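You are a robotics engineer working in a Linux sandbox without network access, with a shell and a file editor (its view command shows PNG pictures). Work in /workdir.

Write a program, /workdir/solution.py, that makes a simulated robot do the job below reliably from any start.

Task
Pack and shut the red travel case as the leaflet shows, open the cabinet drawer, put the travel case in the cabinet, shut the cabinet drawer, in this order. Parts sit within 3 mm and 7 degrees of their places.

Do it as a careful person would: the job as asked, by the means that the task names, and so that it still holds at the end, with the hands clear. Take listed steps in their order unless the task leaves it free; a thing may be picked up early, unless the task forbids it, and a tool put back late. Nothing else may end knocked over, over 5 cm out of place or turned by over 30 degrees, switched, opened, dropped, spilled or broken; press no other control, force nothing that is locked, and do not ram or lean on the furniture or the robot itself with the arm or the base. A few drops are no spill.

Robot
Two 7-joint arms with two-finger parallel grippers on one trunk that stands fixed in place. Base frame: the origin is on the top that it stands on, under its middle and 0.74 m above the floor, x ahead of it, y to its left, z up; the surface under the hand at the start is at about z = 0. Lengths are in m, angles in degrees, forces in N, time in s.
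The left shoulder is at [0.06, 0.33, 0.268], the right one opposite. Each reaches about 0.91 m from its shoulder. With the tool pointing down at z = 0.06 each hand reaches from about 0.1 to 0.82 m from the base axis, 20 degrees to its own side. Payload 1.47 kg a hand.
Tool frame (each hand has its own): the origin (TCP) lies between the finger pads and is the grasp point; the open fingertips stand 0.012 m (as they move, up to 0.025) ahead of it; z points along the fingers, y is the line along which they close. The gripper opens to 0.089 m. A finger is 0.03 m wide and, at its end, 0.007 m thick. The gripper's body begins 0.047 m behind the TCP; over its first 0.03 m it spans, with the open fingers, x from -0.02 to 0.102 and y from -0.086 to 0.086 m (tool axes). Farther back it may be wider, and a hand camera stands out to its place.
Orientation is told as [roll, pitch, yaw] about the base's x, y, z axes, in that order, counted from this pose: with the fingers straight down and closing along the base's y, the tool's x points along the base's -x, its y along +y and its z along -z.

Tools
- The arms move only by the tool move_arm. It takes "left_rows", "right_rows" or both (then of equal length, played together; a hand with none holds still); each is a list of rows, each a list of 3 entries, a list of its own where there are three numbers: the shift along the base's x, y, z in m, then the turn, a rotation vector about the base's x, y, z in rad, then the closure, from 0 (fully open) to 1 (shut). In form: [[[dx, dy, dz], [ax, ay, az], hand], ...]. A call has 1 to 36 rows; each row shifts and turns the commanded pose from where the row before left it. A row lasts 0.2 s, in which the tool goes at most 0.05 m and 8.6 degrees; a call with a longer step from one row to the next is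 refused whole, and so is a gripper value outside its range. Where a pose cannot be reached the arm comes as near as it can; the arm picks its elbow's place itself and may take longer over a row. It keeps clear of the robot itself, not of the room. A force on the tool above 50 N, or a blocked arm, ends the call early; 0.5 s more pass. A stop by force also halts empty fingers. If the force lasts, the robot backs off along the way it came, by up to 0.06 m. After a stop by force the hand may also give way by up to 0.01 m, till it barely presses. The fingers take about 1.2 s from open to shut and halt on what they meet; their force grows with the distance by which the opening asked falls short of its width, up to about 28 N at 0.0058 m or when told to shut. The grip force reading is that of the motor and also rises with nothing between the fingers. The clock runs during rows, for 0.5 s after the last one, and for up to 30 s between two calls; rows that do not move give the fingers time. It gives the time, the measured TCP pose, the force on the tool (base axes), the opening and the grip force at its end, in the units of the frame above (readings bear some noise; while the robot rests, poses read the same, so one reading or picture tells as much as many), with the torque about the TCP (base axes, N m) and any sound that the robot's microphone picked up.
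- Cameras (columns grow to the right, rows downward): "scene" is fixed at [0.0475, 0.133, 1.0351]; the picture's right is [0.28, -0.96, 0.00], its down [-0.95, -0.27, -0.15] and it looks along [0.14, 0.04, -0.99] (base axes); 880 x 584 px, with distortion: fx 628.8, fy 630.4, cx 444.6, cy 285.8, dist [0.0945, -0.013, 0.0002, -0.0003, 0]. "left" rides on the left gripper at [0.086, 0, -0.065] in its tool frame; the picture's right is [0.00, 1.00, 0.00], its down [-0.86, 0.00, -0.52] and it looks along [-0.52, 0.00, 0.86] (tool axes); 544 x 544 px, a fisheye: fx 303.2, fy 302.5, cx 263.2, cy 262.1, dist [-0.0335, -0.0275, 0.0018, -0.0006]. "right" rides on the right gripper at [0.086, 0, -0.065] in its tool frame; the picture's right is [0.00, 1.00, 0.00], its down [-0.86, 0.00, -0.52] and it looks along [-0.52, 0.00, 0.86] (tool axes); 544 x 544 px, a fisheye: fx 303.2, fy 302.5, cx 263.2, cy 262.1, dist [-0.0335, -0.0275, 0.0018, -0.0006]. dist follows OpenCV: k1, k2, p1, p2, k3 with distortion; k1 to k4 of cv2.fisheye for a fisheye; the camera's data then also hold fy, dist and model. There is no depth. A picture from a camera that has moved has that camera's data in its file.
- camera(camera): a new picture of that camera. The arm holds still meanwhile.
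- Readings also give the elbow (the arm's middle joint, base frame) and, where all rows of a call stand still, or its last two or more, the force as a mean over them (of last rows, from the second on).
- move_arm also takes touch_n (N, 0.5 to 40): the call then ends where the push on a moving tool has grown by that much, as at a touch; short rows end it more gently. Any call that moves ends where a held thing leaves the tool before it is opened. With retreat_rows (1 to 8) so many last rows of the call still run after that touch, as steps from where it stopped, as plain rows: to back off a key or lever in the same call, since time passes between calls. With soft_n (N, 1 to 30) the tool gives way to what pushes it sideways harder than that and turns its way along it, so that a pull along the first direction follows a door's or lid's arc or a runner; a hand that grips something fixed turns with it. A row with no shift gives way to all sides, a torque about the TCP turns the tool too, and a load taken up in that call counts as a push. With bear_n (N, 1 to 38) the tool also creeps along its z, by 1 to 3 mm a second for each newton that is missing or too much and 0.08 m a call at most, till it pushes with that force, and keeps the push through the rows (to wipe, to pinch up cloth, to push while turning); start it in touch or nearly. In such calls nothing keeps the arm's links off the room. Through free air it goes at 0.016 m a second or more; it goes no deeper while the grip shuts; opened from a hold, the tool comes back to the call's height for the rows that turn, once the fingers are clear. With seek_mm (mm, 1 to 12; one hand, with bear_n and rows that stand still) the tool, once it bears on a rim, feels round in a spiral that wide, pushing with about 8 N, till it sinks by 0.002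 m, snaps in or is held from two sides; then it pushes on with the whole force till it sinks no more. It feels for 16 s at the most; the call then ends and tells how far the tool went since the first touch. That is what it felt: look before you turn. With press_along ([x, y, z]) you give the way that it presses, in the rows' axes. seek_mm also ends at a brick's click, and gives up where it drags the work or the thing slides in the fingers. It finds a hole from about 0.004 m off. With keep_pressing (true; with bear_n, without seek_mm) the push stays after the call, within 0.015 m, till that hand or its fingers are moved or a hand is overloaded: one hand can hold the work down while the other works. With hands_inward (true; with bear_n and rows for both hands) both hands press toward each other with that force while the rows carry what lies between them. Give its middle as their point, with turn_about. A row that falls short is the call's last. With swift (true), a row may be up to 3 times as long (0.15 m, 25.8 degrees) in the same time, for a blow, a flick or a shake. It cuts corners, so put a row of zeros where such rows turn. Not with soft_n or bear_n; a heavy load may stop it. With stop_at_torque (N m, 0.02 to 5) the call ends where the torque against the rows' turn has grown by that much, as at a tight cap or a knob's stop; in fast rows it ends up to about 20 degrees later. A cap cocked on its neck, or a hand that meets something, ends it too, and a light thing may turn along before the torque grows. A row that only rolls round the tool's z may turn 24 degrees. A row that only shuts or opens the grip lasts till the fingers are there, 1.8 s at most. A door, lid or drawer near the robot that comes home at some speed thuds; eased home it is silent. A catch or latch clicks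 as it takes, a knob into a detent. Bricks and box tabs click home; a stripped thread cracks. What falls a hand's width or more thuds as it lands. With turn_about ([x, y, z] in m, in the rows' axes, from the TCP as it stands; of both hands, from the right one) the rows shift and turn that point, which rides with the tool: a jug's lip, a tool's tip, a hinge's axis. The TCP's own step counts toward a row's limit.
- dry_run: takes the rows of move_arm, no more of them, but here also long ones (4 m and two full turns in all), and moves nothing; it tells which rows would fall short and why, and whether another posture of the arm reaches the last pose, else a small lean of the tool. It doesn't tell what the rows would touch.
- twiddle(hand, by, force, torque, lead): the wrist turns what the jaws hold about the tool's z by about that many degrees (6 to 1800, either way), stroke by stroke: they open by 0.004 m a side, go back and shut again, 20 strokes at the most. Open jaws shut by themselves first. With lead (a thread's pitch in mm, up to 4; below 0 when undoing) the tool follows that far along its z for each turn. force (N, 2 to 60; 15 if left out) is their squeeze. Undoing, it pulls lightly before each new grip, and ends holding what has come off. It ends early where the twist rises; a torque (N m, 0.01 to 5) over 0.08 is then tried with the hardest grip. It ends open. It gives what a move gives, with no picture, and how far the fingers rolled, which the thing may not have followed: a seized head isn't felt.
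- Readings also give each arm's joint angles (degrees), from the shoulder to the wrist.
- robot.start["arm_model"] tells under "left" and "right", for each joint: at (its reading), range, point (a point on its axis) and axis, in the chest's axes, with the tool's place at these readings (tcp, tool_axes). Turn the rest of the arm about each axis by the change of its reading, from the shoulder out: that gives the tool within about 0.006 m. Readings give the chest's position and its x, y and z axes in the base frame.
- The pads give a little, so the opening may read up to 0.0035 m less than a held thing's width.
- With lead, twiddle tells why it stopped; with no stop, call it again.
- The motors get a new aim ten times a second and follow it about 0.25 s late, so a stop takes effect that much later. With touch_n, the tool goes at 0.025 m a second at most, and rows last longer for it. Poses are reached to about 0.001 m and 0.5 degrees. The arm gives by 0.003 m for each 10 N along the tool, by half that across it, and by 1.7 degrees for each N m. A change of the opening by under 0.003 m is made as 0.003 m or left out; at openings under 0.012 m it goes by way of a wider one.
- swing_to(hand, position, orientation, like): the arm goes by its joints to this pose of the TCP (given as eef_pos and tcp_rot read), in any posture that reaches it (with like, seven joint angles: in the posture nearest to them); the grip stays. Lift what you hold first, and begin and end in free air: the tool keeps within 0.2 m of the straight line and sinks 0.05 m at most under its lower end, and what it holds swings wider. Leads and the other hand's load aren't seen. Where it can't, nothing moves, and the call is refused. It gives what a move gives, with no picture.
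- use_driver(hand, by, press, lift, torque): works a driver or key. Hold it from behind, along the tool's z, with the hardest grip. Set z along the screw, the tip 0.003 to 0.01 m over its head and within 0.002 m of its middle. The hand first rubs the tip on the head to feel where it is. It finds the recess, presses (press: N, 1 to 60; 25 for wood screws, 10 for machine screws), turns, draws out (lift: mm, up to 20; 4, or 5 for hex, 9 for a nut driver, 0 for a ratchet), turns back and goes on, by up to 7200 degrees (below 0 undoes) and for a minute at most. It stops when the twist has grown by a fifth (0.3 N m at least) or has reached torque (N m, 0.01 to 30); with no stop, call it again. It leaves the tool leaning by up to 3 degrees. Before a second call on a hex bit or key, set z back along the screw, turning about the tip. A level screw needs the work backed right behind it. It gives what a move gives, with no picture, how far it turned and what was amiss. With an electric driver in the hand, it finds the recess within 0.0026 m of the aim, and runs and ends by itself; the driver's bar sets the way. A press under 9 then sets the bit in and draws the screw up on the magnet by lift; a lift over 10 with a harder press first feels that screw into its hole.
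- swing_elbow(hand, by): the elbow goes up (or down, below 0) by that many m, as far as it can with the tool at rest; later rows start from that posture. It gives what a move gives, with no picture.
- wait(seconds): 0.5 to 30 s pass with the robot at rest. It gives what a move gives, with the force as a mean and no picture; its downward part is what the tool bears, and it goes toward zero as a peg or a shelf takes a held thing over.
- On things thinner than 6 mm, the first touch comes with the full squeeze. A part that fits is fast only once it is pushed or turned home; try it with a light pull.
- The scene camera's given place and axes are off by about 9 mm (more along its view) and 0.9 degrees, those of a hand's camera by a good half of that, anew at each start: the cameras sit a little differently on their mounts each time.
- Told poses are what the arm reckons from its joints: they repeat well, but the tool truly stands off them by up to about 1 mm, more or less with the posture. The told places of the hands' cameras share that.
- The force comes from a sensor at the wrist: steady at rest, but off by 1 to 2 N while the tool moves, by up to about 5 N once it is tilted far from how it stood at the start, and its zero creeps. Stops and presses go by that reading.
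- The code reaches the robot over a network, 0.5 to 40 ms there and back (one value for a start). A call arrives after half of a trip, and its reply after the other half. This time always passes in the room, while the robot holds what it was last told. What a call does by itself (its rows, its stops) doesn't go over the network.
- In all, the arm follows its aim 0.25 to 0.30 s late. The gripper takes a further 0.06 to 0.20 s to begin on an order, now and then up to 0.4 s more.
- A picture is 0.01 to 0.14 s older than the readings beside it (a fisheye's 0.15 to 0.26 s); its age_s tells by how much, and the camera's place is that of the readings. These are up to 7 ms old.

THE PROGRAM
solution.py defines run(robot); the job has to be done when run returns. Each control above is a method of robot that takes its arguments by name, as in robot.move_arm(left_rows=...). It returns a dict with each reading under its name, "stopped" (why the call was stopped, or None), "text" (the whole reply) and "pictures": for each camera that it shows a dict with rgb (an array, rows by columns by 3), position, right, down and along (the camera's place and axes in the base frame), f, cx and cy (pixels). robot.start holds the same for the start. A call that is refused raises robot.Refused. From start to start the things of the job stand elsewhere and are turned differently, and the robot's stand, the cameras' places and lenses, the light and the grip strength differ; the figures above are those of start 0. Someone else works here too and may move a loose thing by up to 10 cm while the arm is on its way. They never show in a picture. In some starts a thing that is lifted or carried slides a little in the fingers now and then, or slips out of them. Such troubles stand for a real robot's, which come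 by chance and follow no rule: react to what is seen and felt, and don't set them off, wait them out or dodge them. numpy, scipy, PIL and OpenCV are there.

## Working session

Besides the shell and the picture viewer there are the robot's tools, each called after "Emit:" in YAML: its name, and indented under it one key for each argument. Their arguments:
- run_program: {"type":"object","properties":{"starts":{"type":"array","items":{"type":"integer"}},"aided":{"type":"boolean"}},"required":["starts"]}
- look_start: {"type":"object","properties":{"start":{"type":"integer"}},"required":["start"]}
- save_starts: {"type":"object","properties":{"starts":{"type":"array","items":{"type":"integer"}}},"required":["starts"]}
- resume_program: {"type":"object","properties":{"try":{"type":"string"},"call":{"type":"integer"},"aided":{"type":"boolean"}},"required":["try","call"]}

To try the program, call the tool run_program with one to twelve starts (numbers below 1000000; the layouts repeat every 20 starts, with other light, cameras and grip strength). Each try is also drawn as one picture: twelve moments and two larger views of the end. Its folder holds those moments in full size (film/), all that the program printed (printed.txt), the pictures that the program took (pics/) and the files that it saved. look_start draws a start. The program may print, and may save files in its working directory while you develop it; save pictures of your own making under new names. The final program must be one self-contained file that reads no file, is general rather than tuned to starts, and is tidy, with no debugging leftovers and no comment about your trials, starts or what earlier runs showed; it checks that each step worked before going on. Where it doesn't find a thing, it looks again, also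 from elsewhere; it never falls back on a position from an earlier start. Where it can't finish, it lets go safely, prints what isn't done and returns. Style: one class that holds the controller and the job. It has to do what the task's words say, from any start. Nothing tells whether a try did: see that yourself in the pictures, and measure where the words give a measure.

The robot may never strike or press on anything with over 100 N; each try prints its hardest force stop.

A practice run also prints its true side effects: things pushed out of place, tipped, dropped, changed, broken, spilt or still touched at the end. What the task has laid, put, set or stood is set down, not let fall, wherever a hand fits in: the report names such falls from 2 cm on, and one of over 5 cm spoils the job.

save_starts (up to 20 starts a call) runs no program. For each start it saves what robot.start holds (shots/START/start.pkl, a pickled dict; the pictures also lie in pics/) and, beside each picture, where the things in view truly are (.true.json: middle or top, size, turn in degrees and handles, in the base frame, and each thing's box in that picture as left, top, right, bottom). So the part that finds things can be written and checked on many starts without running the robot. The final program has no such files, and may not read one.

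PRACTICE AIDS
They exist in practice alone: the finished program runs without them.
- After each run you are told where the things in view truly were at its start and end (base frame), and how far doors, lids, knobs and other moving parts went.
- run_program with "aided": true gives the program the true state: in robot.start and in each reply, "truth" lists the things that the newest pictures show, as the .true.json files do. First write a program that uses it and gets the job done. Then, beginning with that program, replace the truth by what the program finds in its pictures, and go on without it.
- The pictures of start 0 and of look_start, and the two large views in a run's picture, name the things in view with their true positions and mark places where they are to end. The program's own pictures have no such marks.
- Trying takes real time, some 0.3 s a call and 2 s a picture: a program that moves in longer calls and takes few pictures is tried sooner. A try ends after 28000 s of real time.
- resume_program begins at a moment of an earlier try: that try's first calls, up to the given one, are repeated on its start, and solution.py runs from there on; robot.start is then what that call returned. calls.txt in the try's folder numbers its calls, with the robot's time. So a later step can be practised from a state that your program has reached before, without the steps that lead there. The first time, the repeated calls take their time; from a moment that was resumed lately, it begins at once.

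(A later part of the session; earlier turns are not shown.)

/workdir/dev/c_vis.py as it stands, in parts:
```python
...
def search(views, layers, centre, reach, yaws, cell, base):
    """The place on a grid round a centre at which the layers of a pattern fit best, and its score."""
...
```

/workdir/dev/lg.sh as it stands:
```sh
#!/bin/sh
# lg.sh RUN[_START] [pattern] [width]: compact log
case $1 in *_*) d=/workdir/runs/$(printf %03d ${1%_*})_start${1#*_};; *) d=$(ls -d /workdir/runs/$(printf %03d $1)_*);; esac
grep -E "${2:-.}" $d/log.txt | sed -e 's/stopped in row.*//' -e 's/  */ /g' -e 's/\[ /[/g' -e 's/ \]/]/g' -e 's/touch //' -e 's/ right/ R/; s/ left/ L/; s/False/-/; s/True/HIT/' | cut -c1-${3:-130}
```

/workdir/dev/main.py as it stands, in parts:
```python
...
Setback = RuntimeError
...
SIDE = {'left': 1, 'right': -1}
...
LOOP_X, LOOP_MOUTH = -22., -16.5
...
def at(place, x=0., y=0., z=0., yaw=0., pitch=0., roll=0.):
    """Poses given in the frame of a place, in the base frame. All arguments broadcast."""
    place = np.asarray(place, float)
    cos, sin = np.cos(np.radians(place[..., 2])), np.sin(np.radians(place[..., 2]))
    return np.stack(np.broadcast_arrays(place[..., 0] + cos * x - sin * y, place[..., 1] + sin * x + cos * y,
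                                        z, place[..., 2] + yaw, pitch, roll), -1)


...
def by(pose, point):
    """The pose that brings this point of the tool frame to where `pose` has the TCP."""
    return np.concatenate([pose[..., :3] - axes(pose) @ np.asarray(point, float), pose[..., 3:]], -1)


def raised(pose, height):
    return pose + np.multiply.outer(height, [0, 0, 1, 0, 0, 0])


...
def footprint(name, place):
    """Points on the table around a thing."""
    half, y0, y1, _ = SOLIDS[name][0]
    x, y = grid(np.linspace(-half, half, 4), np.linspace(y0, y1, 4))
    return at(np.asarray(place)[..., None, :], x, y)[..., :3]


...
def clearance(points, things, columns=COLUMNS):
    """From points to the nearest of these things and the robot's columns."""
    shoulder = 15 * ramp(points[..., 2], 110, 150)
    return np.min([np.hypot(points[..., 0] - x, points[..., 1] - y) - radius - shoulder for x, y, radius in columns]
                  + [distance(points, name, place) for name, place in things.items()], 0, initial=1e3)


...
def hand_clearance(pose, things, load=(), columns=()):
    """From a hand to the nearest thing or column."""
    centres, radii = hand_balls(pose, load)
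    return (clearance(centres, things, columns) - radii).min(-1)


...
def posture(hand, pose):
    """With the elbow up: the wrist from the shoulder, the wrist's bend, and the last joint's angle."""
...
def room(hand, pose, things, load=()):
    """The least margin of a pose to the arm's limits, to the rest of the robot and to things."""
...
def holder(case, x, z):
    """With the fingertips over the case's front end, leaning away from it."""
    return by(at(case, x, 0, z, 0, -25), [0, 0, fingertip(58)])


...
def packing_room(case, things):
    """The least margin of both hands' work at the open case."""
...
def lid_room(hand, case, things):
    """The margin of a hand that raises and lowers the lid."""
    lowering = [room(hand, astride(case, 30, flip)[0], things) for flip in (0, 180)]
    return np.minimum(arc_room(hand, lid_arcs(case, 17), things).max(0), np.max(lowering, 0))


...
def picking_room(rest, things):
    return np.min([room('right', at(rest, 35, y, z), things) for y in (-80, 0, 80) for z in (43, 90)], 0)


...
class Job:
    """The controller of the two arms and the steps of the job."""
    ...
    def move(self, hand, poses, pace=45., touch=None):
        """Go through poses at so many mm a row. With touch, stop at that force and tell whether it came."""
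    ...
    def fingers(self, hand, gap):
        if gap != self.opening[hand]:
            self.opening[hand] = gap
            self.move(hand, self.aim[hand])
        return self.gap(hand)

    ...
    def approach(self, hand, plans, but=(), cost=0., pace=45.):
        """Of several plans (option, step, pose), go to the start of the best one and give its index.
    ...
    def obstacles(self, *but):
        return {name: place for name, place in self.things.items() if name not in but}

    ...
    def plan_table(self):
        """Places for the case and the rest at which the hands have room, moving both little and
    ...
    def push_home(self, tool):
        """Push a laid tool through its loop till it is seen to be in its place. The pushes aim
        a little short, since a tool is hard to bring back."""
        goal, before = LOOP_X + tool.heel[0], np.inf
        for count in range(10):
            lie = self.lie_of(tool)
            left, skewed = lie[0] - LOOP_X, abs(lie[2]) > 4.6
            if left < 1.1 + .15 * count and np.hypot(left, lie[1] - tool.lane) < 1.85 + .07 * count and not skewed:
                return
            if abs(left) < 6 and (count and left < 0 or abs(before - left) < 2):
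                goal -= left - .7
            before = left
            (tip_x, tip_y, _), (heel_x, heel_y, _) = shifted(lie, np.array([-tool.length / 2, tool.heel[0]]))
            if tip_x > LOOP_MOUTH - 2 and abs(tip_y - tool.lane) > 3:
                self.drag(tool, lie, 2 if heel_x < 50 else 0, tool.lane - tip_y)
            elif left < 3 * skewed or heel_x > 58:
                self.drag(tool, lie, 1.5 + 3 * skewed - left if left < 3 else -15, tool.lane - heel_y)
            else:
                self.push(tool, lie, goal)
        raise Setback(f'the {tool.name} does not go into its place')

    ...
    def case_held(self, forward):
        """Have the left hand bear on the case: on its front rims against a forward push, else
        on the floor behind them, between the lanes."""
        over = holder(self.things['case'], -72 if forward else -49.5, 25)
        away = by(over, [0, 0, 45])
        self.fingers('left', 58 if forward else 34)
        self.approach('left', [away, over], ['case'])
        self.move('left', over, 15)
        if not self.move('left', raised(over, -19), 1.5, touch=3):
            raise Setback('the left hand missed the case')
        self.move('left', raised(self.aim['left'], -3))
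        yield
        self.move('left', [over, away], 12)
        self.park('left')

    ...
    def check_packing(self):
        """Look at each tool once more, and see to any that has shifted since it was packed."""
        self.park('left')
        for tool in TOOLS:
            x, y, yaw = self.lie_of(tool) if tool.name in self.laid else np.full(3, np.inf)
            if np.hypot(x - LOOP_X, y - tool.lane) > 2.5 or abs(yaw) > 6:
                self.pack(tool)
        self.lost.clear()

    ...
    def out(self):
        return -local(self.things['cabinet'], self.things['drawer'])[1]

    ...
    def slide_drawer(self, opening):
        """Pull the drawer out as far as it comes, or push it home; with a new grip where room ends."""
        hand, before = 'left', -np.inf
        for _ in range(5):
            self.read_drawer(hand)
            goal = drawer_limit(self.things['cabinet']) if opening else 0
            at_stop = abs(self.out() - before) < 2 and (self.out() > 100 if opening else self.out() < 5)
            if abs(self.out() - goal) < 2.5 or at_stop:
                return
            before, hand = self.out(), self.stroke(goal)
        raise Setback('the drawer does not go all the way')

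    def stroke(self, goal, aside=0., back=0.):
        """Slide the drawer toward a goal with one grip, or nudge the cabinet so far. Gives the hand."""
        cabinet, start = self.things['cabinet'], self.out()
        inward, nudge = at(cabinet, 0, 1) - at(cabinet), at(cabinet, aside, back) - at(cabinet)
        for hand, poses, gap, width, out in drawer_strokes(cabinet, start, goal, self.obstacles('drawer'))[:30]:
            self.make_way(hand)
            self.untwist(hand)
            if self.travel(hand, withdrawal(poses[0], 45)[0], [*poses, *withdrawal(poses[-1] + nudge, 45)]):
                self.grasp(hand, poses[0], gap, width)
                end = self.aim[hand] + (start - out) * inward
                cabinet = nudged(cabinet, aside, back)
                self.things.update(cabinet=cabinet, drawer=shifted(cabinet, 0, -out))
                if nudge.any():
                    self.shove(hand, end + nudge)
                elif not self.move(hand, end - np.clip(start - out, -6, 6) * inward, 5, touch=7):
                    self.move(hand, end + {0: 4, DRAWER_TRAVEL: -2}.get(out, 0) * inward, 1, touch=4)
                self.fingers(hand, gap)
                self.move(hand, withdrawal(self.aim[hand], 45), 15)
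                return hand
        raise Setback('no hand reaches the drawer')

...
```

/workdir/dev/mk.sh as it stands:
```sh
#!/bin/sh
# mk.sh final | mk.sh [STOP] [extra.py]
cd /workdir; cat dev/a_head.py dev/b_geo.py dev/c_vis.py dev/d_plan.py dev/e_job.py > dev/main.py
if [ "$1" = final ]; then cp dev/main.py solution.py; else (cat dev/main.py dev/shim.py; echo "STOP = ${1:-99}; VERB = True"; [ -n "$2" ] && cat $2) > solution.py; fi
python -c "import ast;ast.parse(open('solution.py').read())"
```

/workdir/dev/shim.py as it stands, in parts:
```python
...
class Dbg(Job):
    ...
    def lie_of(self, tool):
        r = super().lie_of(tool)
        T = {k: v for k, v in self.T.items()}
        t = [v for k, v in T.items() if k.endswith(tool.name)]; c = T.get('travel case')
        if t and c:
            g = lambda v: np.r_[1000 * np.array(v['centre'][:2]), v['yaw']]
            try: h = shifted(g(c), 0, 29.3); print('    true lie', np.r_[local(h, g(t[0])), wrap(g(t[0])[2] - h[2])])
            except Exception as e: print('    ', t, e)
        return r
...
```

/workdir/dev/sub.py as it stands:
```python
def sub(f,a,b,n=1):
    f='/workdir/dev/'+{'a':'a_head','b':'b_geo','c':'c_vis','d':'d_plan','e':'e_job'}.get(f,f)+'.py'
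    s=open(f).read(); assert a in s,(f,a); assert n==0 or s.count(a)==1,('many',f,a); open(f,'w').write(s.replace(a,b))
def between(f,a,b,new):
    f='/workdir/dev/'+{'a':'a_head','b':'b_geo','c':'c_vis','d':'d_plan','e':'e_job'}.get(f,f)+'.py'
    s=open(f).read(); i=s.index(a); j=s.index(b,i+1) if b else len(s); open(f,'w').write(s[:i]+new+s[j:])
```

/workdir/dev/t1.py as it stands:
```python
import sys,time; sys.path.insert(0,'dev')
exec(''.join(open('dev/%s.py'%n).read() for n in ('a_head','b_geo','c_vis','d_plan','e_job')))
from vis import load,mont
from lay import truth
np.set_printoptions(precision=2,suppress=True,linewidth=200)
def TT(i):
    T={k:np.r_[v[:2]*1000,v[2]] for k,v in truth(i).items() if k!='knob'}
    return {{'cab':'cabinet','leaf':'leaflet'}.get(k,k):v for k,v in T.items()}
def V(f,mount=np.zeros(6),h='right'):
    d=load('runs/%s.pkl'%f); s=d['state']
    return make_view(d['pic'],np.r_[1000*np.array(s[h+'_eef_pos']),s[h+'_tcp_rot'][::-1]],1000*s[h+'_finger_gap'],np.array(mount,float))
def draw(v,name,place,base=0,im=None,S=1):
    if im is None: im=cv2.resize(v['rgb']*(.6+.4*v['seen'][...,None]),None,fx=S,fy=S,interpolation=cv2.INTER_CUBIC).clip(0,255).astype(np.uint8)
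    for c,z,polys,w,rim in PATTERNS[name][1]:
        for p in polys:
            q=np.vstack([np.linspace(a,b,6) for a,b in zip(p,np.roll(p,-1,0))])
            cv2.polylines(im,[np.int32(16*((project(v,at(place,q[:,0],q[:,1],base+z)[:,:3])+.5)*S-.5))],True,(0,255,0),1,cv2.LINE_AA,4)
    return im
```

```bash
cd /workdir && for d in runs/111_*; do grep 'match knob' $d/log.txt | tail -1 | sed 's/  */ /g'; done; dev/lg.sh 111_154 . 260 | grep -B10 -A12 'no way' | cut -c1-260; for s in 143 145 149 150 152 154 155 159 160 161 164 167; do echo $s $(dev/lg.sh 111_$s 'lie_of' | awk '{print $2}' | uniq -c | awk '{printf "%s:%s ",substr($2,1,4),$1}') drags $(grep -c '^  drag' runs/111_start$s/log.txt); done
```

```text
 match knob [390.9 370.9 -83.9] d [0. 9. 0.] 0.49
 match knob [344. 266.3 -93.2] d [0. 7.5 0. ] 0.58
 match knob [291. 199.8 -84.5] d [-0. 9.5 0. ] 0.49
 match knob [297.4 233.1 -90.5] d [0.5 8. 0. ] 0.56
 match knob [ 354.9 277. -119. ] d [0.5 8. 0. ] 0.57
 match knob [323.7 282. -93.8] d [-0. 4.5 0. ] 0.53
 match knob [338.9 240.5 -64.9] d [0. 7.5 0. ] 0.50
 match knob [353.9 202.8 -93.1] d [0.5 8. 0. ] 0.54
 match knob [ 286.1 460.3 -107.5] d [0.5 8. 0. ] 0.57
 match knob [273.5 242.8 -80.8] d [0.5 8. 0. ] 0.54
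 match knob [ 370.9 388.1 -123.4] d [0.5 8. 0. ] 0.60
 match knob [279.5 270.2 -74.1] d [0. 8. 0.] 0.60
 fit case (array([367.4, -4.3, -132.8]), 48)
 R HIT [366.9 -48.6 32.3 137. 0.1 0.] off [-0.3 0.3 0.2] F [-0.3 -0.4 0.4] gap 0.0 
 R - [387.7 -35.8 33.5 137. 0.2 0.] off [0.1 -0.4 0.8] F [-1.2 -1.4 2.9] gap 0.0 
 MOVED caset [12 7 0] 3; pushk [15 10 0] 3
 pic 29 R [358.2 10. 71. 137.2 17.8 0.2] j [52 13 2 128 -26 43 118] t=277
 match case [379. 5.3 -129.8] d [-15. 2. 3.] 0.61
 fit case (array([379.7, 5. , -129.8]), 103)
 match cuticle pusher [415.7 -21.2 -137.3] d [-2.9 -0.9 -7.5] 0.65
 true lie [-3.5 44.8 -8.]
 lie_of cuticle pusher [-2.9 44.4 -7.5]
pack the cuticle pusher: the L arm finds no way there
== 5 pack the cuticle pusher call 192 t=282 real 230
 pic 30 R [405.5 -233.3 151.6 120.3 18.1 -0.1] j [23 -16 1 148 -24 48 100] t=285
 match rest [442.1 -291.1 -126.] d [-0. 6. 0.] 0.80
 plan_table (array([370., -100., -140.]), array([442.1, -291.1, -126.]))
 pic 31 R [321.9 25.7 81.3 160.2 18.2 0.1] j [39 8 19 135 -34 38 106] t=295
 match case [380.4 5.8 -129.8] d [-1. -0. 0.] 0.94
 fit case (array([379.8, 5.3, -129.8]), 120)
 R - [376.5 1.2 33.6 -129.8 -0.2 -0.4] off [-0.1 -0.3 -0.4] F [-0.2 -0.6 0.] gap 25.9 
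 closed R [376.6 1.3 33.9 -129.8 -0.2 -0.4] gap 6.8 grip 27.9 F [-0.3 -0.6 1.2] j [26 18 19 130 -10 32 3]
 R HIT [367.1 -103.5 34.1 -140. -0.2 -0.2] off [0.9 -0.3 2.1] F [-0.6 -0.4 1.] gap 6.8 
 MOVED caset [-6 -101 0] -10; pushk [-16 -110 0] -10
 pic 32 R [312.4 -121.8 81.7 -160.1 18.3 -0.1] j [19 -20 27 171 7 10 20] t=315
143 cuti:2 ear:2 nail:4 fing:2 toen:2 twee:3 cuti:1 ear:1 nail:1 fing:1 toen:1 twee:1 drags 1
145 cuti:3 ear:4 nail:4 fing:5 toen:4 twee:5 cuti:1 ear:1 nail:1 fing:1 toen:1 twee:1 drags 0
149 cuti:3 ear:2 nail:3 fing:4 toen:3 twee:4 cuti:1 ear:1 nail:1 fing:1 toen:1 twee:1 drags 0
150 cuti:3 ear:4 nail:2 fing:3 toen:4 twee:6 cuti:1 ear:1 nail:1 fing:1 toen:1 twee:1 drags 0
152 cuti:2 ear:3 nail:2 fing:2 toen:2 twee:4 cuti:1 ear:1 nail:1 fing:1 toen:1 twee:1 drags 0
154 cuti:6 ear:3 nail:3 fing:4 toen:4 twee:5 cuti:1 ear:1 nail:1 fing:1 toen:1 twee:1 drags 0
155 cuti:3 ear:4 nail:5 fing:4 toen:4 twee:5 cuti:1 ear:1 nail:1 fing:1 toen:1 twee:1 drags 1
159 cuti:2 ear:2 nail:3 fing:2 toen:3 twee:4 cuti:1 ear:1 nail:1 fing:1 toen:1 twee:1 drags 1
160 cuti:2 ear:2 nail:2 fing:2 toen:2 twee:3 cuti:1 ear:1 nail:1 fing:1 toen:1 twee:1 drags 0
161 cuti:2 ear:2 nail:3 fing:2 toen:2 twee:3 cuti:1 ear:1 nail:1 fing:1 toen:1 twee:1 drags 0
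164 cuti:4 ear:2 nail:3 fing:2 toen:4 twee:7 cuti:1 ear:1 nail:1 fing:1 toen:1 twee:1 drags 1
167 cuti:2 ear:2 nail:4 fing:2 toen:2 twee:3 cuti:1 ear:1 nail:1 fing:1 toen:1 twee:1 drags 1
```

```bash
cd /workdir && dev/lg.sh 111_154 . 200 | grep -B28 'no way' | head -20; for s in 143 145 149 150 152 154 155 159 160 161 164 167; do echo $s $(dev/lg.sh 111_$s 'MOVED caset' 60| sed -n 2,40p | grep -o 'caset \[[^]]*\] -*[0-9]*' | sed 's/caset //' | tr '\n' ' ' | cut -c1-220); done
```

```text
 match cuticle pusher [369.5 -53.3 -144.6] d [17.1 -5.7 -9.] 0.74
 true lie [17.2 38.9 -8.]
 lie_of cuticle pusher [17.1 39.6 -9.]
 closed R [335.2 -69.5 47.4 134.5 0. 0.2] gap 0.0 grip 22.7 F [0. -0.3 -0.3] j [40 3 2 147 0 29 89]
 L HIT [428.2 49.6 62.7 -133.6 -18.6 1.3] off [16.3 6. 37.6] F [-1. -0.4 1.1] gap 58.0 
 pic 26 R [335.2 -69.5 47.4 134.5 0. 0.2] j [40 3 2 147 0 29 89] t=224
 fit case (array([354.5, -14.5, -135.5]), 57)
 R HIT [335.7 -70.4 32.3 134.5 0. 0.2] off [-0. 0.4 0.2] F [-0.1 -0.6 0.6] gap 0.0 
 R - [372.9 -46.6 33. 134.5 0.1 0.2] off [-0.4 -0. 0.3] F [-1.4 -1.4 3.6] gap 0.0 
 MOVED caset [11 9 0] 3; pushk [32 22 0] 3
 pic 27 R [346.6 0.6 71.5 134.5 17.9 0.1] j [52 11 3 131 -26 44 121] t=245
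 match case [366.6 -2.6 -133.] d [-17. 0. 2.5] 0.59
 fit case (array([366.8, -3.5, -132.9]), 101)
 match cuticle pusher [401.4 -31.6 -140.4] d [-2.9 -0.9 -7.5] 0.65
 true lie [-3.1 44.4 -8.]
 lie_of cuticle pusher [-2.9 44.4 -7.5]
 L HIT [438.4 62.1 62.5 -131.3 -18.4 1.7] off [16.5 6.3 37.4] F [-1.1 -1. 0.7] gap 58.0 
 pic 28 R [366.4 -48.3 46.8 137. 0.1 0.] j [39 9 3 140 -1 30 86] t=257
 fit case (array([367.4, -4.3, -132.8]), 48)
 R HIT [366.9 -48.6 32.3 137. 0.1 0.] off [-0.3 0.3 0.2] F [-0.3 -0.4 0.4] gap 0.0 
143 [-2 -3 0] -1 [10 8 0] 3 [2 -3 0] 2 [-11 315 23] 52 [132 14 0] 0
145 [-103 290 23] 45 [134 -6 0] 0
149 [0 79 0] 0 [0 -41 0] 122 [-77 400 23] 94 [134 13 0] 0
150 [29 -37 0] 122 [0 3 0] 1 [45 317 23] 74 [71 0 0] 0 [64 0 0] 0
152 [-3 1 0] 0 [-28 403 23] 18 [118 -66 0] 0
154 [-3 0 0] 0 [6 3 0] 4 [11 9 0] 3 [12 7 0] 3 [-6 -101 0] -10 [3 2 0] 0 [-84 360 23] 46 [98 -7 0] 0 [33 -2 0] 0
155 [4 2 0] 3 [8 7 0] 1 [1 -3 0] 2 [-6 4 0] -9 [-72 198 23] 82 [122 57 0] 0
159 [1 3 0] 0 [3 9 0] 1 [-49 -13 0] 97 [-13 9 0] 133 [148 124 23] -33 [135 -6 0] 0
160 [19 -7 0] 16 [26 -12 0] 22 [26 -34 0] 100 [-24 404 23] 103 [129 -41 0] 0
161 [-117 226 23] 59 [133 22 0] -1
164 [-1 -3 0] 0 [1 3 0] 1 [3 6 0] 1 [2 5 0] -1 [3 10 0] -3 [4 11 0] -2 [24 -50 0] 24 [28 -26 0] 90 [56 408 23] 56 [113 -74 0] 0
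167 [-1 -39 0] 0 [41 -35 0] 140 [22 336 23] 75 [129 37 0] 0
```

```bash
cd /workdir && python - <<'E'
exec(open('dev/sub.py').read())
between('d','def packing_room','def arc_room','''def packing_room(case, things):
    """The least margin of both hands' work at the open case. The case creeps toward the holding
    hand as it is packed, so that hand needs more."""
    hold = holder(case, -72, 13)
    work = [('left', hold), ('right', at(case, 41, 0, 75))]
    work += [('right', at(case, x, y, 32, yaw)) for y in (-40, 40) for x, yaw in ((45, 0), (55, -90), (12, -90))]
    return np.min([room(hand, pose, things) for hand, pose in work]
                  + [np.linalg.norm(posture('left', hold)[0], axis=-1) - 165,
                     hand_clearance(by(hold, [0, 0, 45]), things) - 10,
                     clearance(footprint('case', case), things).min(-1)], 0)


''')
E
cat > dev/t27.py <<'E'
exec(open('dev/t1.py').read())
np.set_printoptions(precision=0)
for i in range(20):
    j=Job.__new__(Job); j.things=TT(i); j.things['drawer']=j.things['cabinet']; j.tried=[]
    c,r=j.plan_table(); f=j.obstacles('case','rest')
    over=holder(c,-72,25); away=by(over,[0,0,45]); low=holder(c,-72,13)
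    path=np.linspace(away,low,8)
    sp=lambda p: np.linalg.norm(posture('left',p)[0])
    print(i,'case',c,'pack %.0f'%packing_room(c,f),'room away %.0f'%room('left',away,{}),'clear %.0f'%hand_clearance(path,f).min(),'span %.0f'%sp(away),'pick %.0f'%picking_room(r,f),'lid %.0f'%max(lid_room(h,c[None],f)[0] for h in SIDE),'rest d',r-j.things['rest'])
E
python dev/t27.py
```

```text
0 case [ 350. -160. -120.] pack 32 room away 71 clear 32 span 434 pick 52 lid 16 rest d [140. 120. -20.]
1 case [ 370.  -20. -140.] pack 21 room away 102 clear 24 span 448 pick 24 lid 41 rest d [ 40. -20.  20.]
2 case [ 370.  -20. -130.] pack 23 room away 91 clear 28 span 415 pick 28 lid 21 rest d [40.  0. 20.]
3 case [ 350.   20. -140.] pack 26 room away 100 clear 29 span 414 pick 44 lid 27 rest d [0. 0. 0.]
4 case [ 210.  -20. -120.] pack 23 room away 61 clear 68 span 244 pick 23 lid -97 rest d [ 40. -80.   0.]
5 case [ 430.  -40. -140.] pack 27 room away 112 clear 35 span 509 pick 30 lid 45 rest d [20.  0.  0.]
6 case [ 350. -140. -140.] pack 39 room away 98 clear 57 span 491 pick 10 lid 21 rest d [0. 0. 0.]
7 case [ 230.  -40. -140.] pack 34 room away 82 clear 43 span 339 pick 26 lid -40 rest d [140.   0.  60.]
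8 case [ 230.   20. -100.] pack 21 room away 30 clear 33 span 170 pick 23 lid -105 rest d [ 40.  40. -20.]
9 case [ 330. -180. -110.] pack 26 room away 53 clear 41 span 400 pick 21 lid -18 rest d [ 60. 160.  40.]
10 case [ 190.  -60. -110.] pack 22 room away 40 clear 33 span 221 pick 44 lid -52 rest d [0. 0. 0.]
11 case [ 330. -160. -120.] pack 24 room away 68 clear 26 span 420 pick 25 lid 12 rest d [ 100. -120.   40.]
12 case [ 350. -120. -140.] pack 23 room away 98 clear 27 span 480 pick 7 lid 21 rest d [0. 0. 0.]
13 case [ 350.  -20. -140.] pack 29 room away 99 clear 41 span 430 pick 27 lid 24 rest d [0. 0. 0.]
14 case [ 370.  -80. -140.] pack 42 room away 101 clear 66 span 475 pick 44 lid 33 rest d [0. 0. 0.]
15 case [ 330. -180. -130.] pack 28 room away 82 clear 38 span 466 pick 28 lid 13 rest d [ 120. -180.   20.]
16 case [ 370. -180. -120.] pack 22 room away 74 clear 22 span 462 pick 27 lid 18 rest d [  80. -180.    0.]
17 case [ 390. -240. -140.] pack 30 room away 52 clear 38 span 583 pick 36 lid 20 rest d [  80. -160.   20.]
18 case [ 310. -260.  -40.] pack 18 room away 27 clear 158 span 405 pick 28 lid -20 rest d [140. 140. -40.]
19 case [ 230.   60. -110.] pack 27 room away 50 clear 31 span 190 pick 24 lid -53 rest d [  0. 120. -40.]
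```

```bash
cd /workdir && python - <<'E'
import glob,re,collections
D=collections.defaultdict(collections.Counter)
for f in glob.glob('runs/*/log.txt'):
    n=int(f.split('/')[1][:3]); s=int(f.split('start')[1].split('/')[0])%20
    if n<66: continue
    m=re.search(r'plan_table\s+\(array\(\[([^\]]*)\]\), array\(\[([^\]]*)\]',open(f).read())
    if m: D[s][(tuple(round(float(x)) for x in m[1].split(',')),tuple(int(round(float(x),-1)) for x in m[2].split(',')))]+=1
for s in sorted(D): print(s,'; '.join('%s r%s x%d'%(k[0],k[1],v) for k,v in D[s].most_common(5)).replace(', ',','))
E
```

```text
0 (270,80,-120) r(230,-110,-120) x5; (290,40,-140) r(230,-110,-120) x1; (270,80,-120) r(250,-80,-120) x1; (290,40,-140) r(220,-110,-120) x1
1 (370,-20,-140) r(320,-250,-40) x3; (350,-20,-140) r(320,-250,-40) x3
2 (350,-20,-140) r(350,-220,-60) x2; (370,-20,-130) r(330,-260,-40) x1; (330,0,-140) r(350,-200,-60) x1; (330,0,-140) r(350,-220,-60) x1
3 (350,20,-140) r(360,-170,-120) x2; (290,40,-140) r(350,-170,-120) x2; (350,20,-140) r(350,-170,-120) x2
4 (270,80,-90) r(300,-100,-110) x4; (310,60,-80) r(300,-100,-110) x4; (250,80,-100) r(300,-100,-110) x1; (230,40,-110) r(300,-140,-110) x1
5 (410,-40,-140) r(350,-190,-110) x3; (350,-40,-140) r(370,-210,-90) x1; (370,-40,-140) r(350,-210,-90) x1; (370,-40,-140) r(370,-210,-70) x1
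6 (350,-140,-140) r(360,-300,-80) x5
7 (190,-60,-110) r(300,-180,-30) x6
8 (270,40,-130) r(320,-160,-100) x4; (270,40,-130) r(300,-120,-80) x1; (270,40,-130) r(320,-150,-100) x1
9 (330,-180,-100) r(250,-30,-90) x2; (330,-180,-110) r(210,-30,-50) x1; (330,-180,-120) r(210,-30,-50) x1; (330,-140,-110) r(210,-30,-50) x1
10 (190,-60,-110) r(400,-190,-100) x4; (190,-60,-110) r(400,-180,-100) x2; (190,-60,-110) r(390,-190,-100) x1
11 (330,-160,-120) r(330,-350,-60) x5; (330,-160,-120) r(330,-340,-60) x2; (350,-160,-110) r(330,-360,-60) x1
12 (350,-120,-140) r(360,-290,-80) x4; (350,-120,-140) r(350,-290,-80) x3
13 (350,-20,-140) r(410,-210,-100) x6; (350,-20,-140) r(410,-220,-100) x2; (350,-40,-140) r(410,-220,-100) x1
14 (370,-80,-140) r(440,-290,-130) x3; (330,-80,-100) r(440,-290,-130) x1; (350,-20,-140) r(440,-290,-130) x1
15 (370,-20,-140) r(310,-250,-30) x4; (370,-20,-140) r(330,-210,-50) x1; (330,-20,-140) r(330,-190,-50) x1
16 (370,-180,-120) r(300,-400,-60) x2; (370,0,-130) r(320,-220,-40) x1; (370,-180,-120) r(260,-100,-30) x1
17 (410,-220,-140) r(380,-380,-100) x4; (430,-240,-130) r(380,-380,-120) x1; (430,-260,-130) r(260,-140,-120) x1
18 (250,-100,-140) r(330,-240,-30) x3; (250,-100,-140) r(340,-240,-30) x2
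19 (230,60,-110) r(260,-140,-130) x2; (290,-100,-100) r(300,-420,-70) x1; (290,-100,-100) r(320,-360,-50) x1; (230,40,-100) r(300,-160,-130) x1; (230,60,-110) r(300,-160,-130) x1
```

```bash
cd /workdir && python - <<'E'
exec(open('dev/sub.py').read())
sub('e','''        self.fingers('left', 58 if forward else 34)
        self.approach('left', [away, over], ['case'])
        self.move('left', over, 15)
        if not self.move('left', raised(over, -19), 1.5, touch=3):
            raise Setback('the left hand missed the case')''','''        if hand_clearance(np.linspace(away, over, 4), self.obstacles('case', 'rest')).min() < 3:
            raise Setback('the left hand has no room to hold the case')
        self.fingers('left', 58 if forward else 34)
        self.approach('left', [away, over], ['case'])
        if self.move('left', over, 5, touch=6) or not self.move('left', raised(over, -19), 1.5, touch=3):
            raise Setback('the left hand missed the case')''')
sub('e',"DRAWER_TRAVEL: -2}.get(out, 0) * inward, 1, touch=4)","DRAWER_TRAVEL: -2}.get(out, 0) * inward, 1, touch=8)")
sub('e','''            at_stop = abs(self.out() - before) < 2 and (self.out() > 100 if opening else self.out() < 5)
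            if abs(self.out() - goal) < 2.5 or at_stop:''','''            at_stop = abs(self.out() - before) < 2 and (self.out() > 100 if opening else self.out() < 3)
            if abs(self.out() - goal) < (2.5 if opening else 1.6) or at_stop:''')
E
cat dev/t23.py; python dev/t23.py 89 90 91 92 93 94 95 96 97 98 99 111 2>&1 | tail -16
```

```text
# t23.py RUN..: true lies with the case open (after packing) vs shut (steps 13..)
import sys,glob,pickle,re,numpy as np
np.set_printoptions(precision=1,suppress=True,linewidth=200)
exec(open('dev/a_head.py').read()); exec(open('dev/b_geo.py').read())
R={}
for a in sys.argv[1:]:
  for d in sorted(glob.glob('runs/%03d_start*'%int(a))):
    st={}; step=0
    for l in open(d+'/log.txt'):
        if l.startswith('=='): step=int(l.split()[1])
        m=re.match(r'  pic (\d+)',l)
        if m: st[int(m[1])]=step
    true={}; prev=None
    for f in sorted(glob.glob(d+'/v*.pkl')):
        k=int(f[-7:-4])
        if st[k]<11: continue
        T=pickle.load(open(f,'rb'))[-1]
        g=lambda v: np.r_[1000*np.array(v['centre'][:2]),v['yaw']]; h=shifted(g(T['travel case']),0,29.3)
        for t in TOOLS:
            v=[v for k_,v in T.items() if k_.endswith(t.name)][0]; x,y=local(h,g(v)); a_=wrap(v['yaw']-h[2])
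            if t.lane>0 and y<0: y,a_=-y,-a_
            if abs(x-LOOP_X)<15 and abs(y-t.lane)<8: true.setdefault((t.name,st[k]>12),set()).add((x-LOOP_X,y-t.lane,a_))
    s=d[5:]
    for t in TOOLS:
        if (t.name,True) in true:
            b,e=np.mean(list(true[t.name,False]),0),np.mean(list(true[t.name,True]),0); R.setdefault(t.name,[]).append(np.r_[b,e])
            s+=' | %4.1f %4.1f %2.0f%s'%(*e,'!' if np.hypot(*e[:2])>2.5 or abs(e[2])>5 else ' ')
    if '!' in s: print(s)
for k,v in R.items():
    v=np.array(v); print('%-20s'%k,len(v),'end',v[:,3:].mean(0),v[:,3:].std(0),'change',(v[:,3:]-v[:,:3]).mean(0),(v[:,3:]-v[:,:3]).std(0),abs(v[:,3:]-v[:,:3]).max(0))
089_start127 |  0.0  2.2  0  |  0.1 -0.1  0  | -2.0  2.6  2! | -0.3 -0.6  0  |  0.5 -1.3  0  | -0.6 -0.7  0 
089_start138 | -0.2  1.5 -1  |  0.3  0.0  1  | -1.8  1.5  0  |  2.0  0.4  0  |  1.2 -0.8  0  |  2.6 -1.2  2!
Traceback (most recent call last):
  File "/workdir/dev/t23.py", line 26, in <module>
    b,e=np.mean(list(true[t.name,False]),0),np.mean(list(true[t.name,True]),0); R.setdefault(t.name,[]).append(np.r_[b,e])
                     ~~~~^^^^^^^^^^^^^^
KeyError: ('cuticle pusher', False)
```

```bash
cd /workdir && sed -i 's/if (t.name,True) in true:/if (t.name,True) in true and (t.name,False) in true:/; s/s+=. | %4.1f %4.1f %2.0f%s.%(\*e,.!. if np.hypot(\*e\[:2\])>2.5 or abs(e\[2\])>5 else . .)/s+=" | %s %4.1f %4.1f %2.0f -> %4.1f %4.1f %2.0f !"%(t.name[:6],*b,*e) if np.hypot(*e[:2])>2.3 or abs(e[2])>4.5 else ""/' dev/t23.py && sed -i "s/    if '!' in s: print(s)/    if '!' in s: print(s, 'FELL' if 'has fallen' in open(d+'\/log.txt').read() else '')/" dev/t23.py && python dev/t23.py $(seq 76 99) 111 2>&1 | tail -40
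```

```text
Traceback (most recent call last):
  File "/workdir/dev/t23.py", line 9, in <module>
    for l in open(d+'/log.txt'):
             ~~~~^^^^^^^^^^^^^^
FileNotFoundError: [Errno 2] No such file or directory: 'runs/078_start66/log.txt'
```

```bash
cd /workdir && sed -i "s/  for d in sorted(glob.glob('runs\/%03d_start\*'%int(a))):/  for d in sorted(f[:-8] for f in glob.glob('runs\/%03d_start*\/log.txt'%int(a))):/; s/        if st\[k\]<11: continue/        if st.get(k,0)<11: continue/" dev/t23.py && python dev/t23.py $(seq 76 99) 111 2>&1 | tail -40
```

```text
080_start73 | finger  2.2 -0.9  0 ->  1.9 -1.6  1 ! 
080_start79 | nail f -0.1 -0.5  6 ->  0.1 -0.0  6 ! 
080_start83 | cuticl -1.9  0.8 -1 -> -1.7  1.6 -2 ! 
080_start85 | finger  1.9 -0.5  0 ->  2.2 -0.7  0 ! 
080_start86 | cuticl -1.8  0.1 -0 -> -2.7 -0.3  0 ! 
080_start88 | cuticl  1.0  0.6  1 ->  1.8  1.9  0 ! | finger  1.3 -1.5  1 ->  1.8 -1.7  1 ! 
083_start103 | toenai  2.1 -1.2  0 ->  2.2 -0.8  0 ! 
086_start111 | cuticl -1.8  0.8  1 -> -1.6  2.0  1 ! 
089_start127 | nail f -1.3  0.5  2 -> -2.0  2.6  2 ! 
089_start129 | finger  1.9  0.6  0 ->  2.3  0.1  0 ! 
089_start135 | nail f  0.8  1.4  0 ->  1.7  1.7  0 ! 
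089_start138 | nail f -0.3  0.6  0 -> -1.8  1.5  0 ! | tweeze  1.7 -1.2  0 ->  2.6 -1.2  2 ! FELL
Traceback (most recent call last):
  File "/workdir/dev/t23.py", line 20, in <module>
    v=[v for k_,v in T.items() if k_.endswith(t.name)][0]; x,y=local(h,g(v)); a_=wrap(v['yaw']-h[2])
      ~~~~~~~~~~~~~~~~~~~~~~~~~~~~~~~~~~~~~~~~~~~~~~~~^^^
IndexError: list index out of range
```

```bash
cd /workdir && sed -i "s/            v=\[v for k_,v in T.items() if k_.endswith(t.name)\]\[0\]; x,y/            if not any(k_.endswith(t.name) for k_ in T): continue\n            v=[v for k_,v in T.items() if k_.endswith(t.name)][0]; x,y/; s/        T=pickle.load(open(f,'rb'))\[-1\]/        T=pickle.load(open(f,'rb'))[-1]\n        if 'travel case' not in T: continue/" dev/t23.py && python dev/t23.py $(seq 76 99) 111 2>&1 | tail -22; dev/lg.sh 89_127 . 150 | sed -n '/== 11/,/== 13/p' | grep -v 'match case\|fit case' | cut -c1-150 | head -70
```

```text
080_start73 | finger  2.2 -0.9  0 ->  1.9 -1.6  1 ! 
080_start79 | nail f -0.1 -0.5  6 ->  0.1 -0.0  6 ! 
080_start83 | cuticl -1.9  0.8 -1 -> -1.7  1.6 -2 ! 
080_start85 | finger  1.9 -0.5  0 ->  2.2 -0.7  0 ! 
080_start86 | cuticl -1.8  0.1 -0 -> -2.7 -0.3  0 ! 
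080_start88 | cuticl  1.0  0.6  1 ->  1.8  1.9  0 ! | finger  1.3 -1.5  1 ->  1.8 -1.7  1 ! 
083_start103 | toenai  2.1 -1.2  0 ->  2.2 -0.8  0 ! 
086_start111 | cuticl -1.8  0.8  1 -> -1.6  2.0  1 ! 
089_start127 | nail f -1.3  0.5  2 -> -2.0  2.6  2 ! 
089_start129 | finger  1.9  0.6  0 ->  2.3  0.1  0 ! 
089_start135 | nail f  0.8  1.4  0 ->  1.7  1.7  0 ! 
089_start138 | nail f -0.3  0.6  0 -> -1.8  1.5  0 ! | tweeze  1.7 -1.2  0 ->  2.6 -1.2  2 ! FELL
096_start141 | finger  1.7 -0.7  0 ->  2.2 -0.8  0 ! 
096_start148 | nail f  1.5  0.8 -0 ->  1.8  2.0 -0 ! 
111_start145 | nail f  1.3  0.8  3 ->  1.6  1.9  3 ! | finger  1.4 -1.1  0 ->  2.1 -1.4  0 ! | tweeze  2.2 -0.5  0 ->  2.1 -1.0  0 ! 
111_start149 | nail f -0.5  1.2  1 ->  0.2  2.3  0 ! 
cuticle pusher       73 end [ 0.1  1.3 -0.8] [0.9 0.6 1.1] change [0.  0.5 0. ] [0.5 0.5 0.4] [1.4 1.4 0.8]
ear pick             73 end [ 0.7  0.1 -0.1] [0.7 0.5 0.7] change [ 0.   0.6 -0. ] [0.4 0.4 0.4] [1.1 2.1 1.5]
nail file            73 end [0.3 1.3 1.2] [0.9 0.6 1.3] change [-0.   0.6  0.1] [0.4 0.4 0.6] [1.5 2.  4. ]
fingernail clipper   73 end [ 1.1 -0.6 -0. ] [0.7 0.6 0.4] change [ 0.2 -0.1  0. ] [0.4 0.3 0.3] [1.  1.  0.7]
toenail clipper      73 end [ 0.8 -0.9  0.1] [0.7 0.5 0.4] change [ 0.1 -0.1 -0. ] [0.4 0.4 0.3] [1.  1.  0.7]
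tweezers             73 end [ 0.9 -0.5 -0. ] [0.7 0.4 0.7] change [ 0.1 -0.1 -0. ] [0.3 0.3 0.4] [1.  0.8 1.8]
== 11 check the packing call 497 t=777 real 522
 pic 63 R [248.2 -127.6 71.1 -79.6 17.8 0.1] j [68 -29 -38 174 -4 22 -63] t=782
 match cuticle pusher [244.4 -51.3 -109.7] d [-22. 1.2 0.] 0.60
 true lie [-20.7 46.1 0.]
 lie_of cuticle pusher [-22. 46.5 0.]
 pic 64 R [233.4 -122.2 71.5 -79.6 17.8 0.1] j [68 -31 -35 176 -4 22 -60] t=785
 match ear pick [227.6 -44.7 -108.7] d [-22.4 -0.4 1.] 0.58
 true lie [-20.8 28.1 0.]
 lie_of ear pick [-22.4 28.4 1.]
 pic 65 R [237.4 -109.2 70.8 -59.5 17.7 0.1] j [80 -27 -45 169 -2 27 -80] t=789
 match nail file [213.3 -38.4 -107.2] d [-23.6 0.4 2.5] 0.65
 true lie [-22.9 12.5 2.]
 lie_of nail file [-23.6 12.7 2.5]
 swing R [74 -33 -39 168 -5 36 -76] [46 -27 -5 167 24 39 -97] 
 pic 66 R [214.8 -100.5 71.3 -60. 18.2 0.] j [52 -22 -5 170 31 30 -99] t=794
 match fingernail clipper [189.2 -31.1 -109.6] d [-22.4 -0. 0.] 0.61
 true lie [-22.6 -12.8 -1.]
 lie_of fingernail clipper [-22.4 -12.3 0.]
 pic 67 R [183.3 -90.5 71.6 -60. 18.2 0.] j [56 -26 0 173 34 29 -94] t=797
 match toenail clipper [157.5 -21.1 -109.7] d [-21.2 0. 0.] 0.63
 true lie [-21.7 -46.3 0.]
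 lie_of toenail clipper [-21.2 -45.3 0.]
 pic 68 R [198.2 -95.6 71.4 -60. 18.2 0.] j [54 -24 -2 172 33 29 -96] t=800
 match tweezers [173.9 -25.6 -109.6] d [-22.4 0.4 0.] 0.67
 true lie [-22.1 -29.5 -1.]
 lie_of tweezers [-22.4 -28.4 0.]
== 12 shut the case call 524 t=800 real 542
 pic 69 R [210.4 -104.4 141.2 -60. 18.2 0.] j [46 -39 -2 167 22 48 -89] t=803
 sight_case case
 pic 70 R [224. -110. 81.8 -60. 18.2 0.] j [50 -25 -6 170 27 33 -98] t=816
 R - [180.6 -92. 33.3 -109.9 0. -0.1] off [-0.1 0.2 -0.7] F [0.3 -0.2 0.1] gap 26.1 
 closed R [180.6 -92.1 33.6 -109.9 0. -0.1] gap 6.6 grip 27.5 F [0.4 -0.2 0.1] j [35 -14 33 169 20 24 -20]
 R HIT [223.5 -20.7 33.9 30.1 0. 0.] off [0.6 0.3 1.9] F [0.4 -0.2 -0.9] gap 6.6 
 MOVED caset [40 -17 0] 139; pushk [-94 42 0] 139; pickb [-68 20 0] 140; filep [-48 -1 0] 139; clipf [-10 -31 0] 140; twees [14 -50 0] 140; clipt [39 
 pic 71 R [251.2 -29.1 81.3 10.2 17.7 0.] j [39 2 11 139 13 52 -148] t=838
 make_room_for_lid R
 pic 72 R [253.2 -27.9 81.4 10.2 17.7 0.] j [39 3 11 138 13 52 -148] t=841
 R - [231.4 30.2 38.1 -60.2 -38.2 0.] off [-0.6 0.4 0.5] F [-0.1 -0.7 -0.3] gap 12.9 
 closed R [231.4 30.1 38. -60.2 -38.2 0.] gap 2.3 grip 25.0 F [0. -0.7 -0.4] j [52 29 27 116 -37 74 -16]
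 R - [267.5 -32.4 48.2 -59.7 63.9 0.6] off [-0. -0.3 0.6] F [0.3 -0.5 -0.3] gap 2.3 
 R - [224.3 -23.9 61.7 29.8 0.1 0.3] off [0.2 0.1 -0.3] F [0.2 -0.6 0.5] gap 80.3 
 R - [235.6 -44.4 55.4 29.8 0.2 0.3] off [0.1 -0.4 0.4] F [0. -0.3 0.1] gap 48.4 ['heard: click'] 
 MOVED pushk [47 -78 9] 1; pickb [28 -47 9] 0; filep [13 -21 9] -3
 pic 73 R [260.1 -41.5 140.9 10.1 18.1 0.3] j [22 -5 25 136 15 63 -150] t=890
 match shut case [206.5 -61.8 30.9] d [1. 2. 1.] 0.86
 sight_case shut case
 closed R [260.1 -41.6 140.7 9.7 18.1 0.3] gap 0.0 grip 22.8 F [0.2 -0.4 -0.5] j [22 -5 25 136 15 63 -150]
 R - [210.4 -69.4 55.2 30.9 0.1 0.2] off [-0.2 -0.8 -0.7] F [0.4 -0.5 0.1] gap 0.0 
 R HIT [210.3 -69.1 51.8 30.8 0. 0.3] off [-0.3 -0.5 4.9] F [0.3 -0.5 0.5] gap 0.0 
 press_lid HIT
== 13 clear the drawer's way call 589 t=902 real 614
```

```bash
cd /workdir && python - <<'E'
exec(open('dev/sub.py').read())
sub('e','if left < 1.1 + .15 * count and','if left < 1.05 + .08 * count and')
sub('e','if np.hypot(x - LOOP_X, y - tool.lane) > 2.5 or','if np.hypot(x - LOOP_X, y - tool.lane) > 2.2 or')
E
sed -i 's/0,29.3)/0,29.0)/' dev/t23.py dev/t17.py; sed -i 's/0, 29.3)/0, 29.0)/' dev/shim.py; dev/mk.sh
```

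```text
(no output)
```

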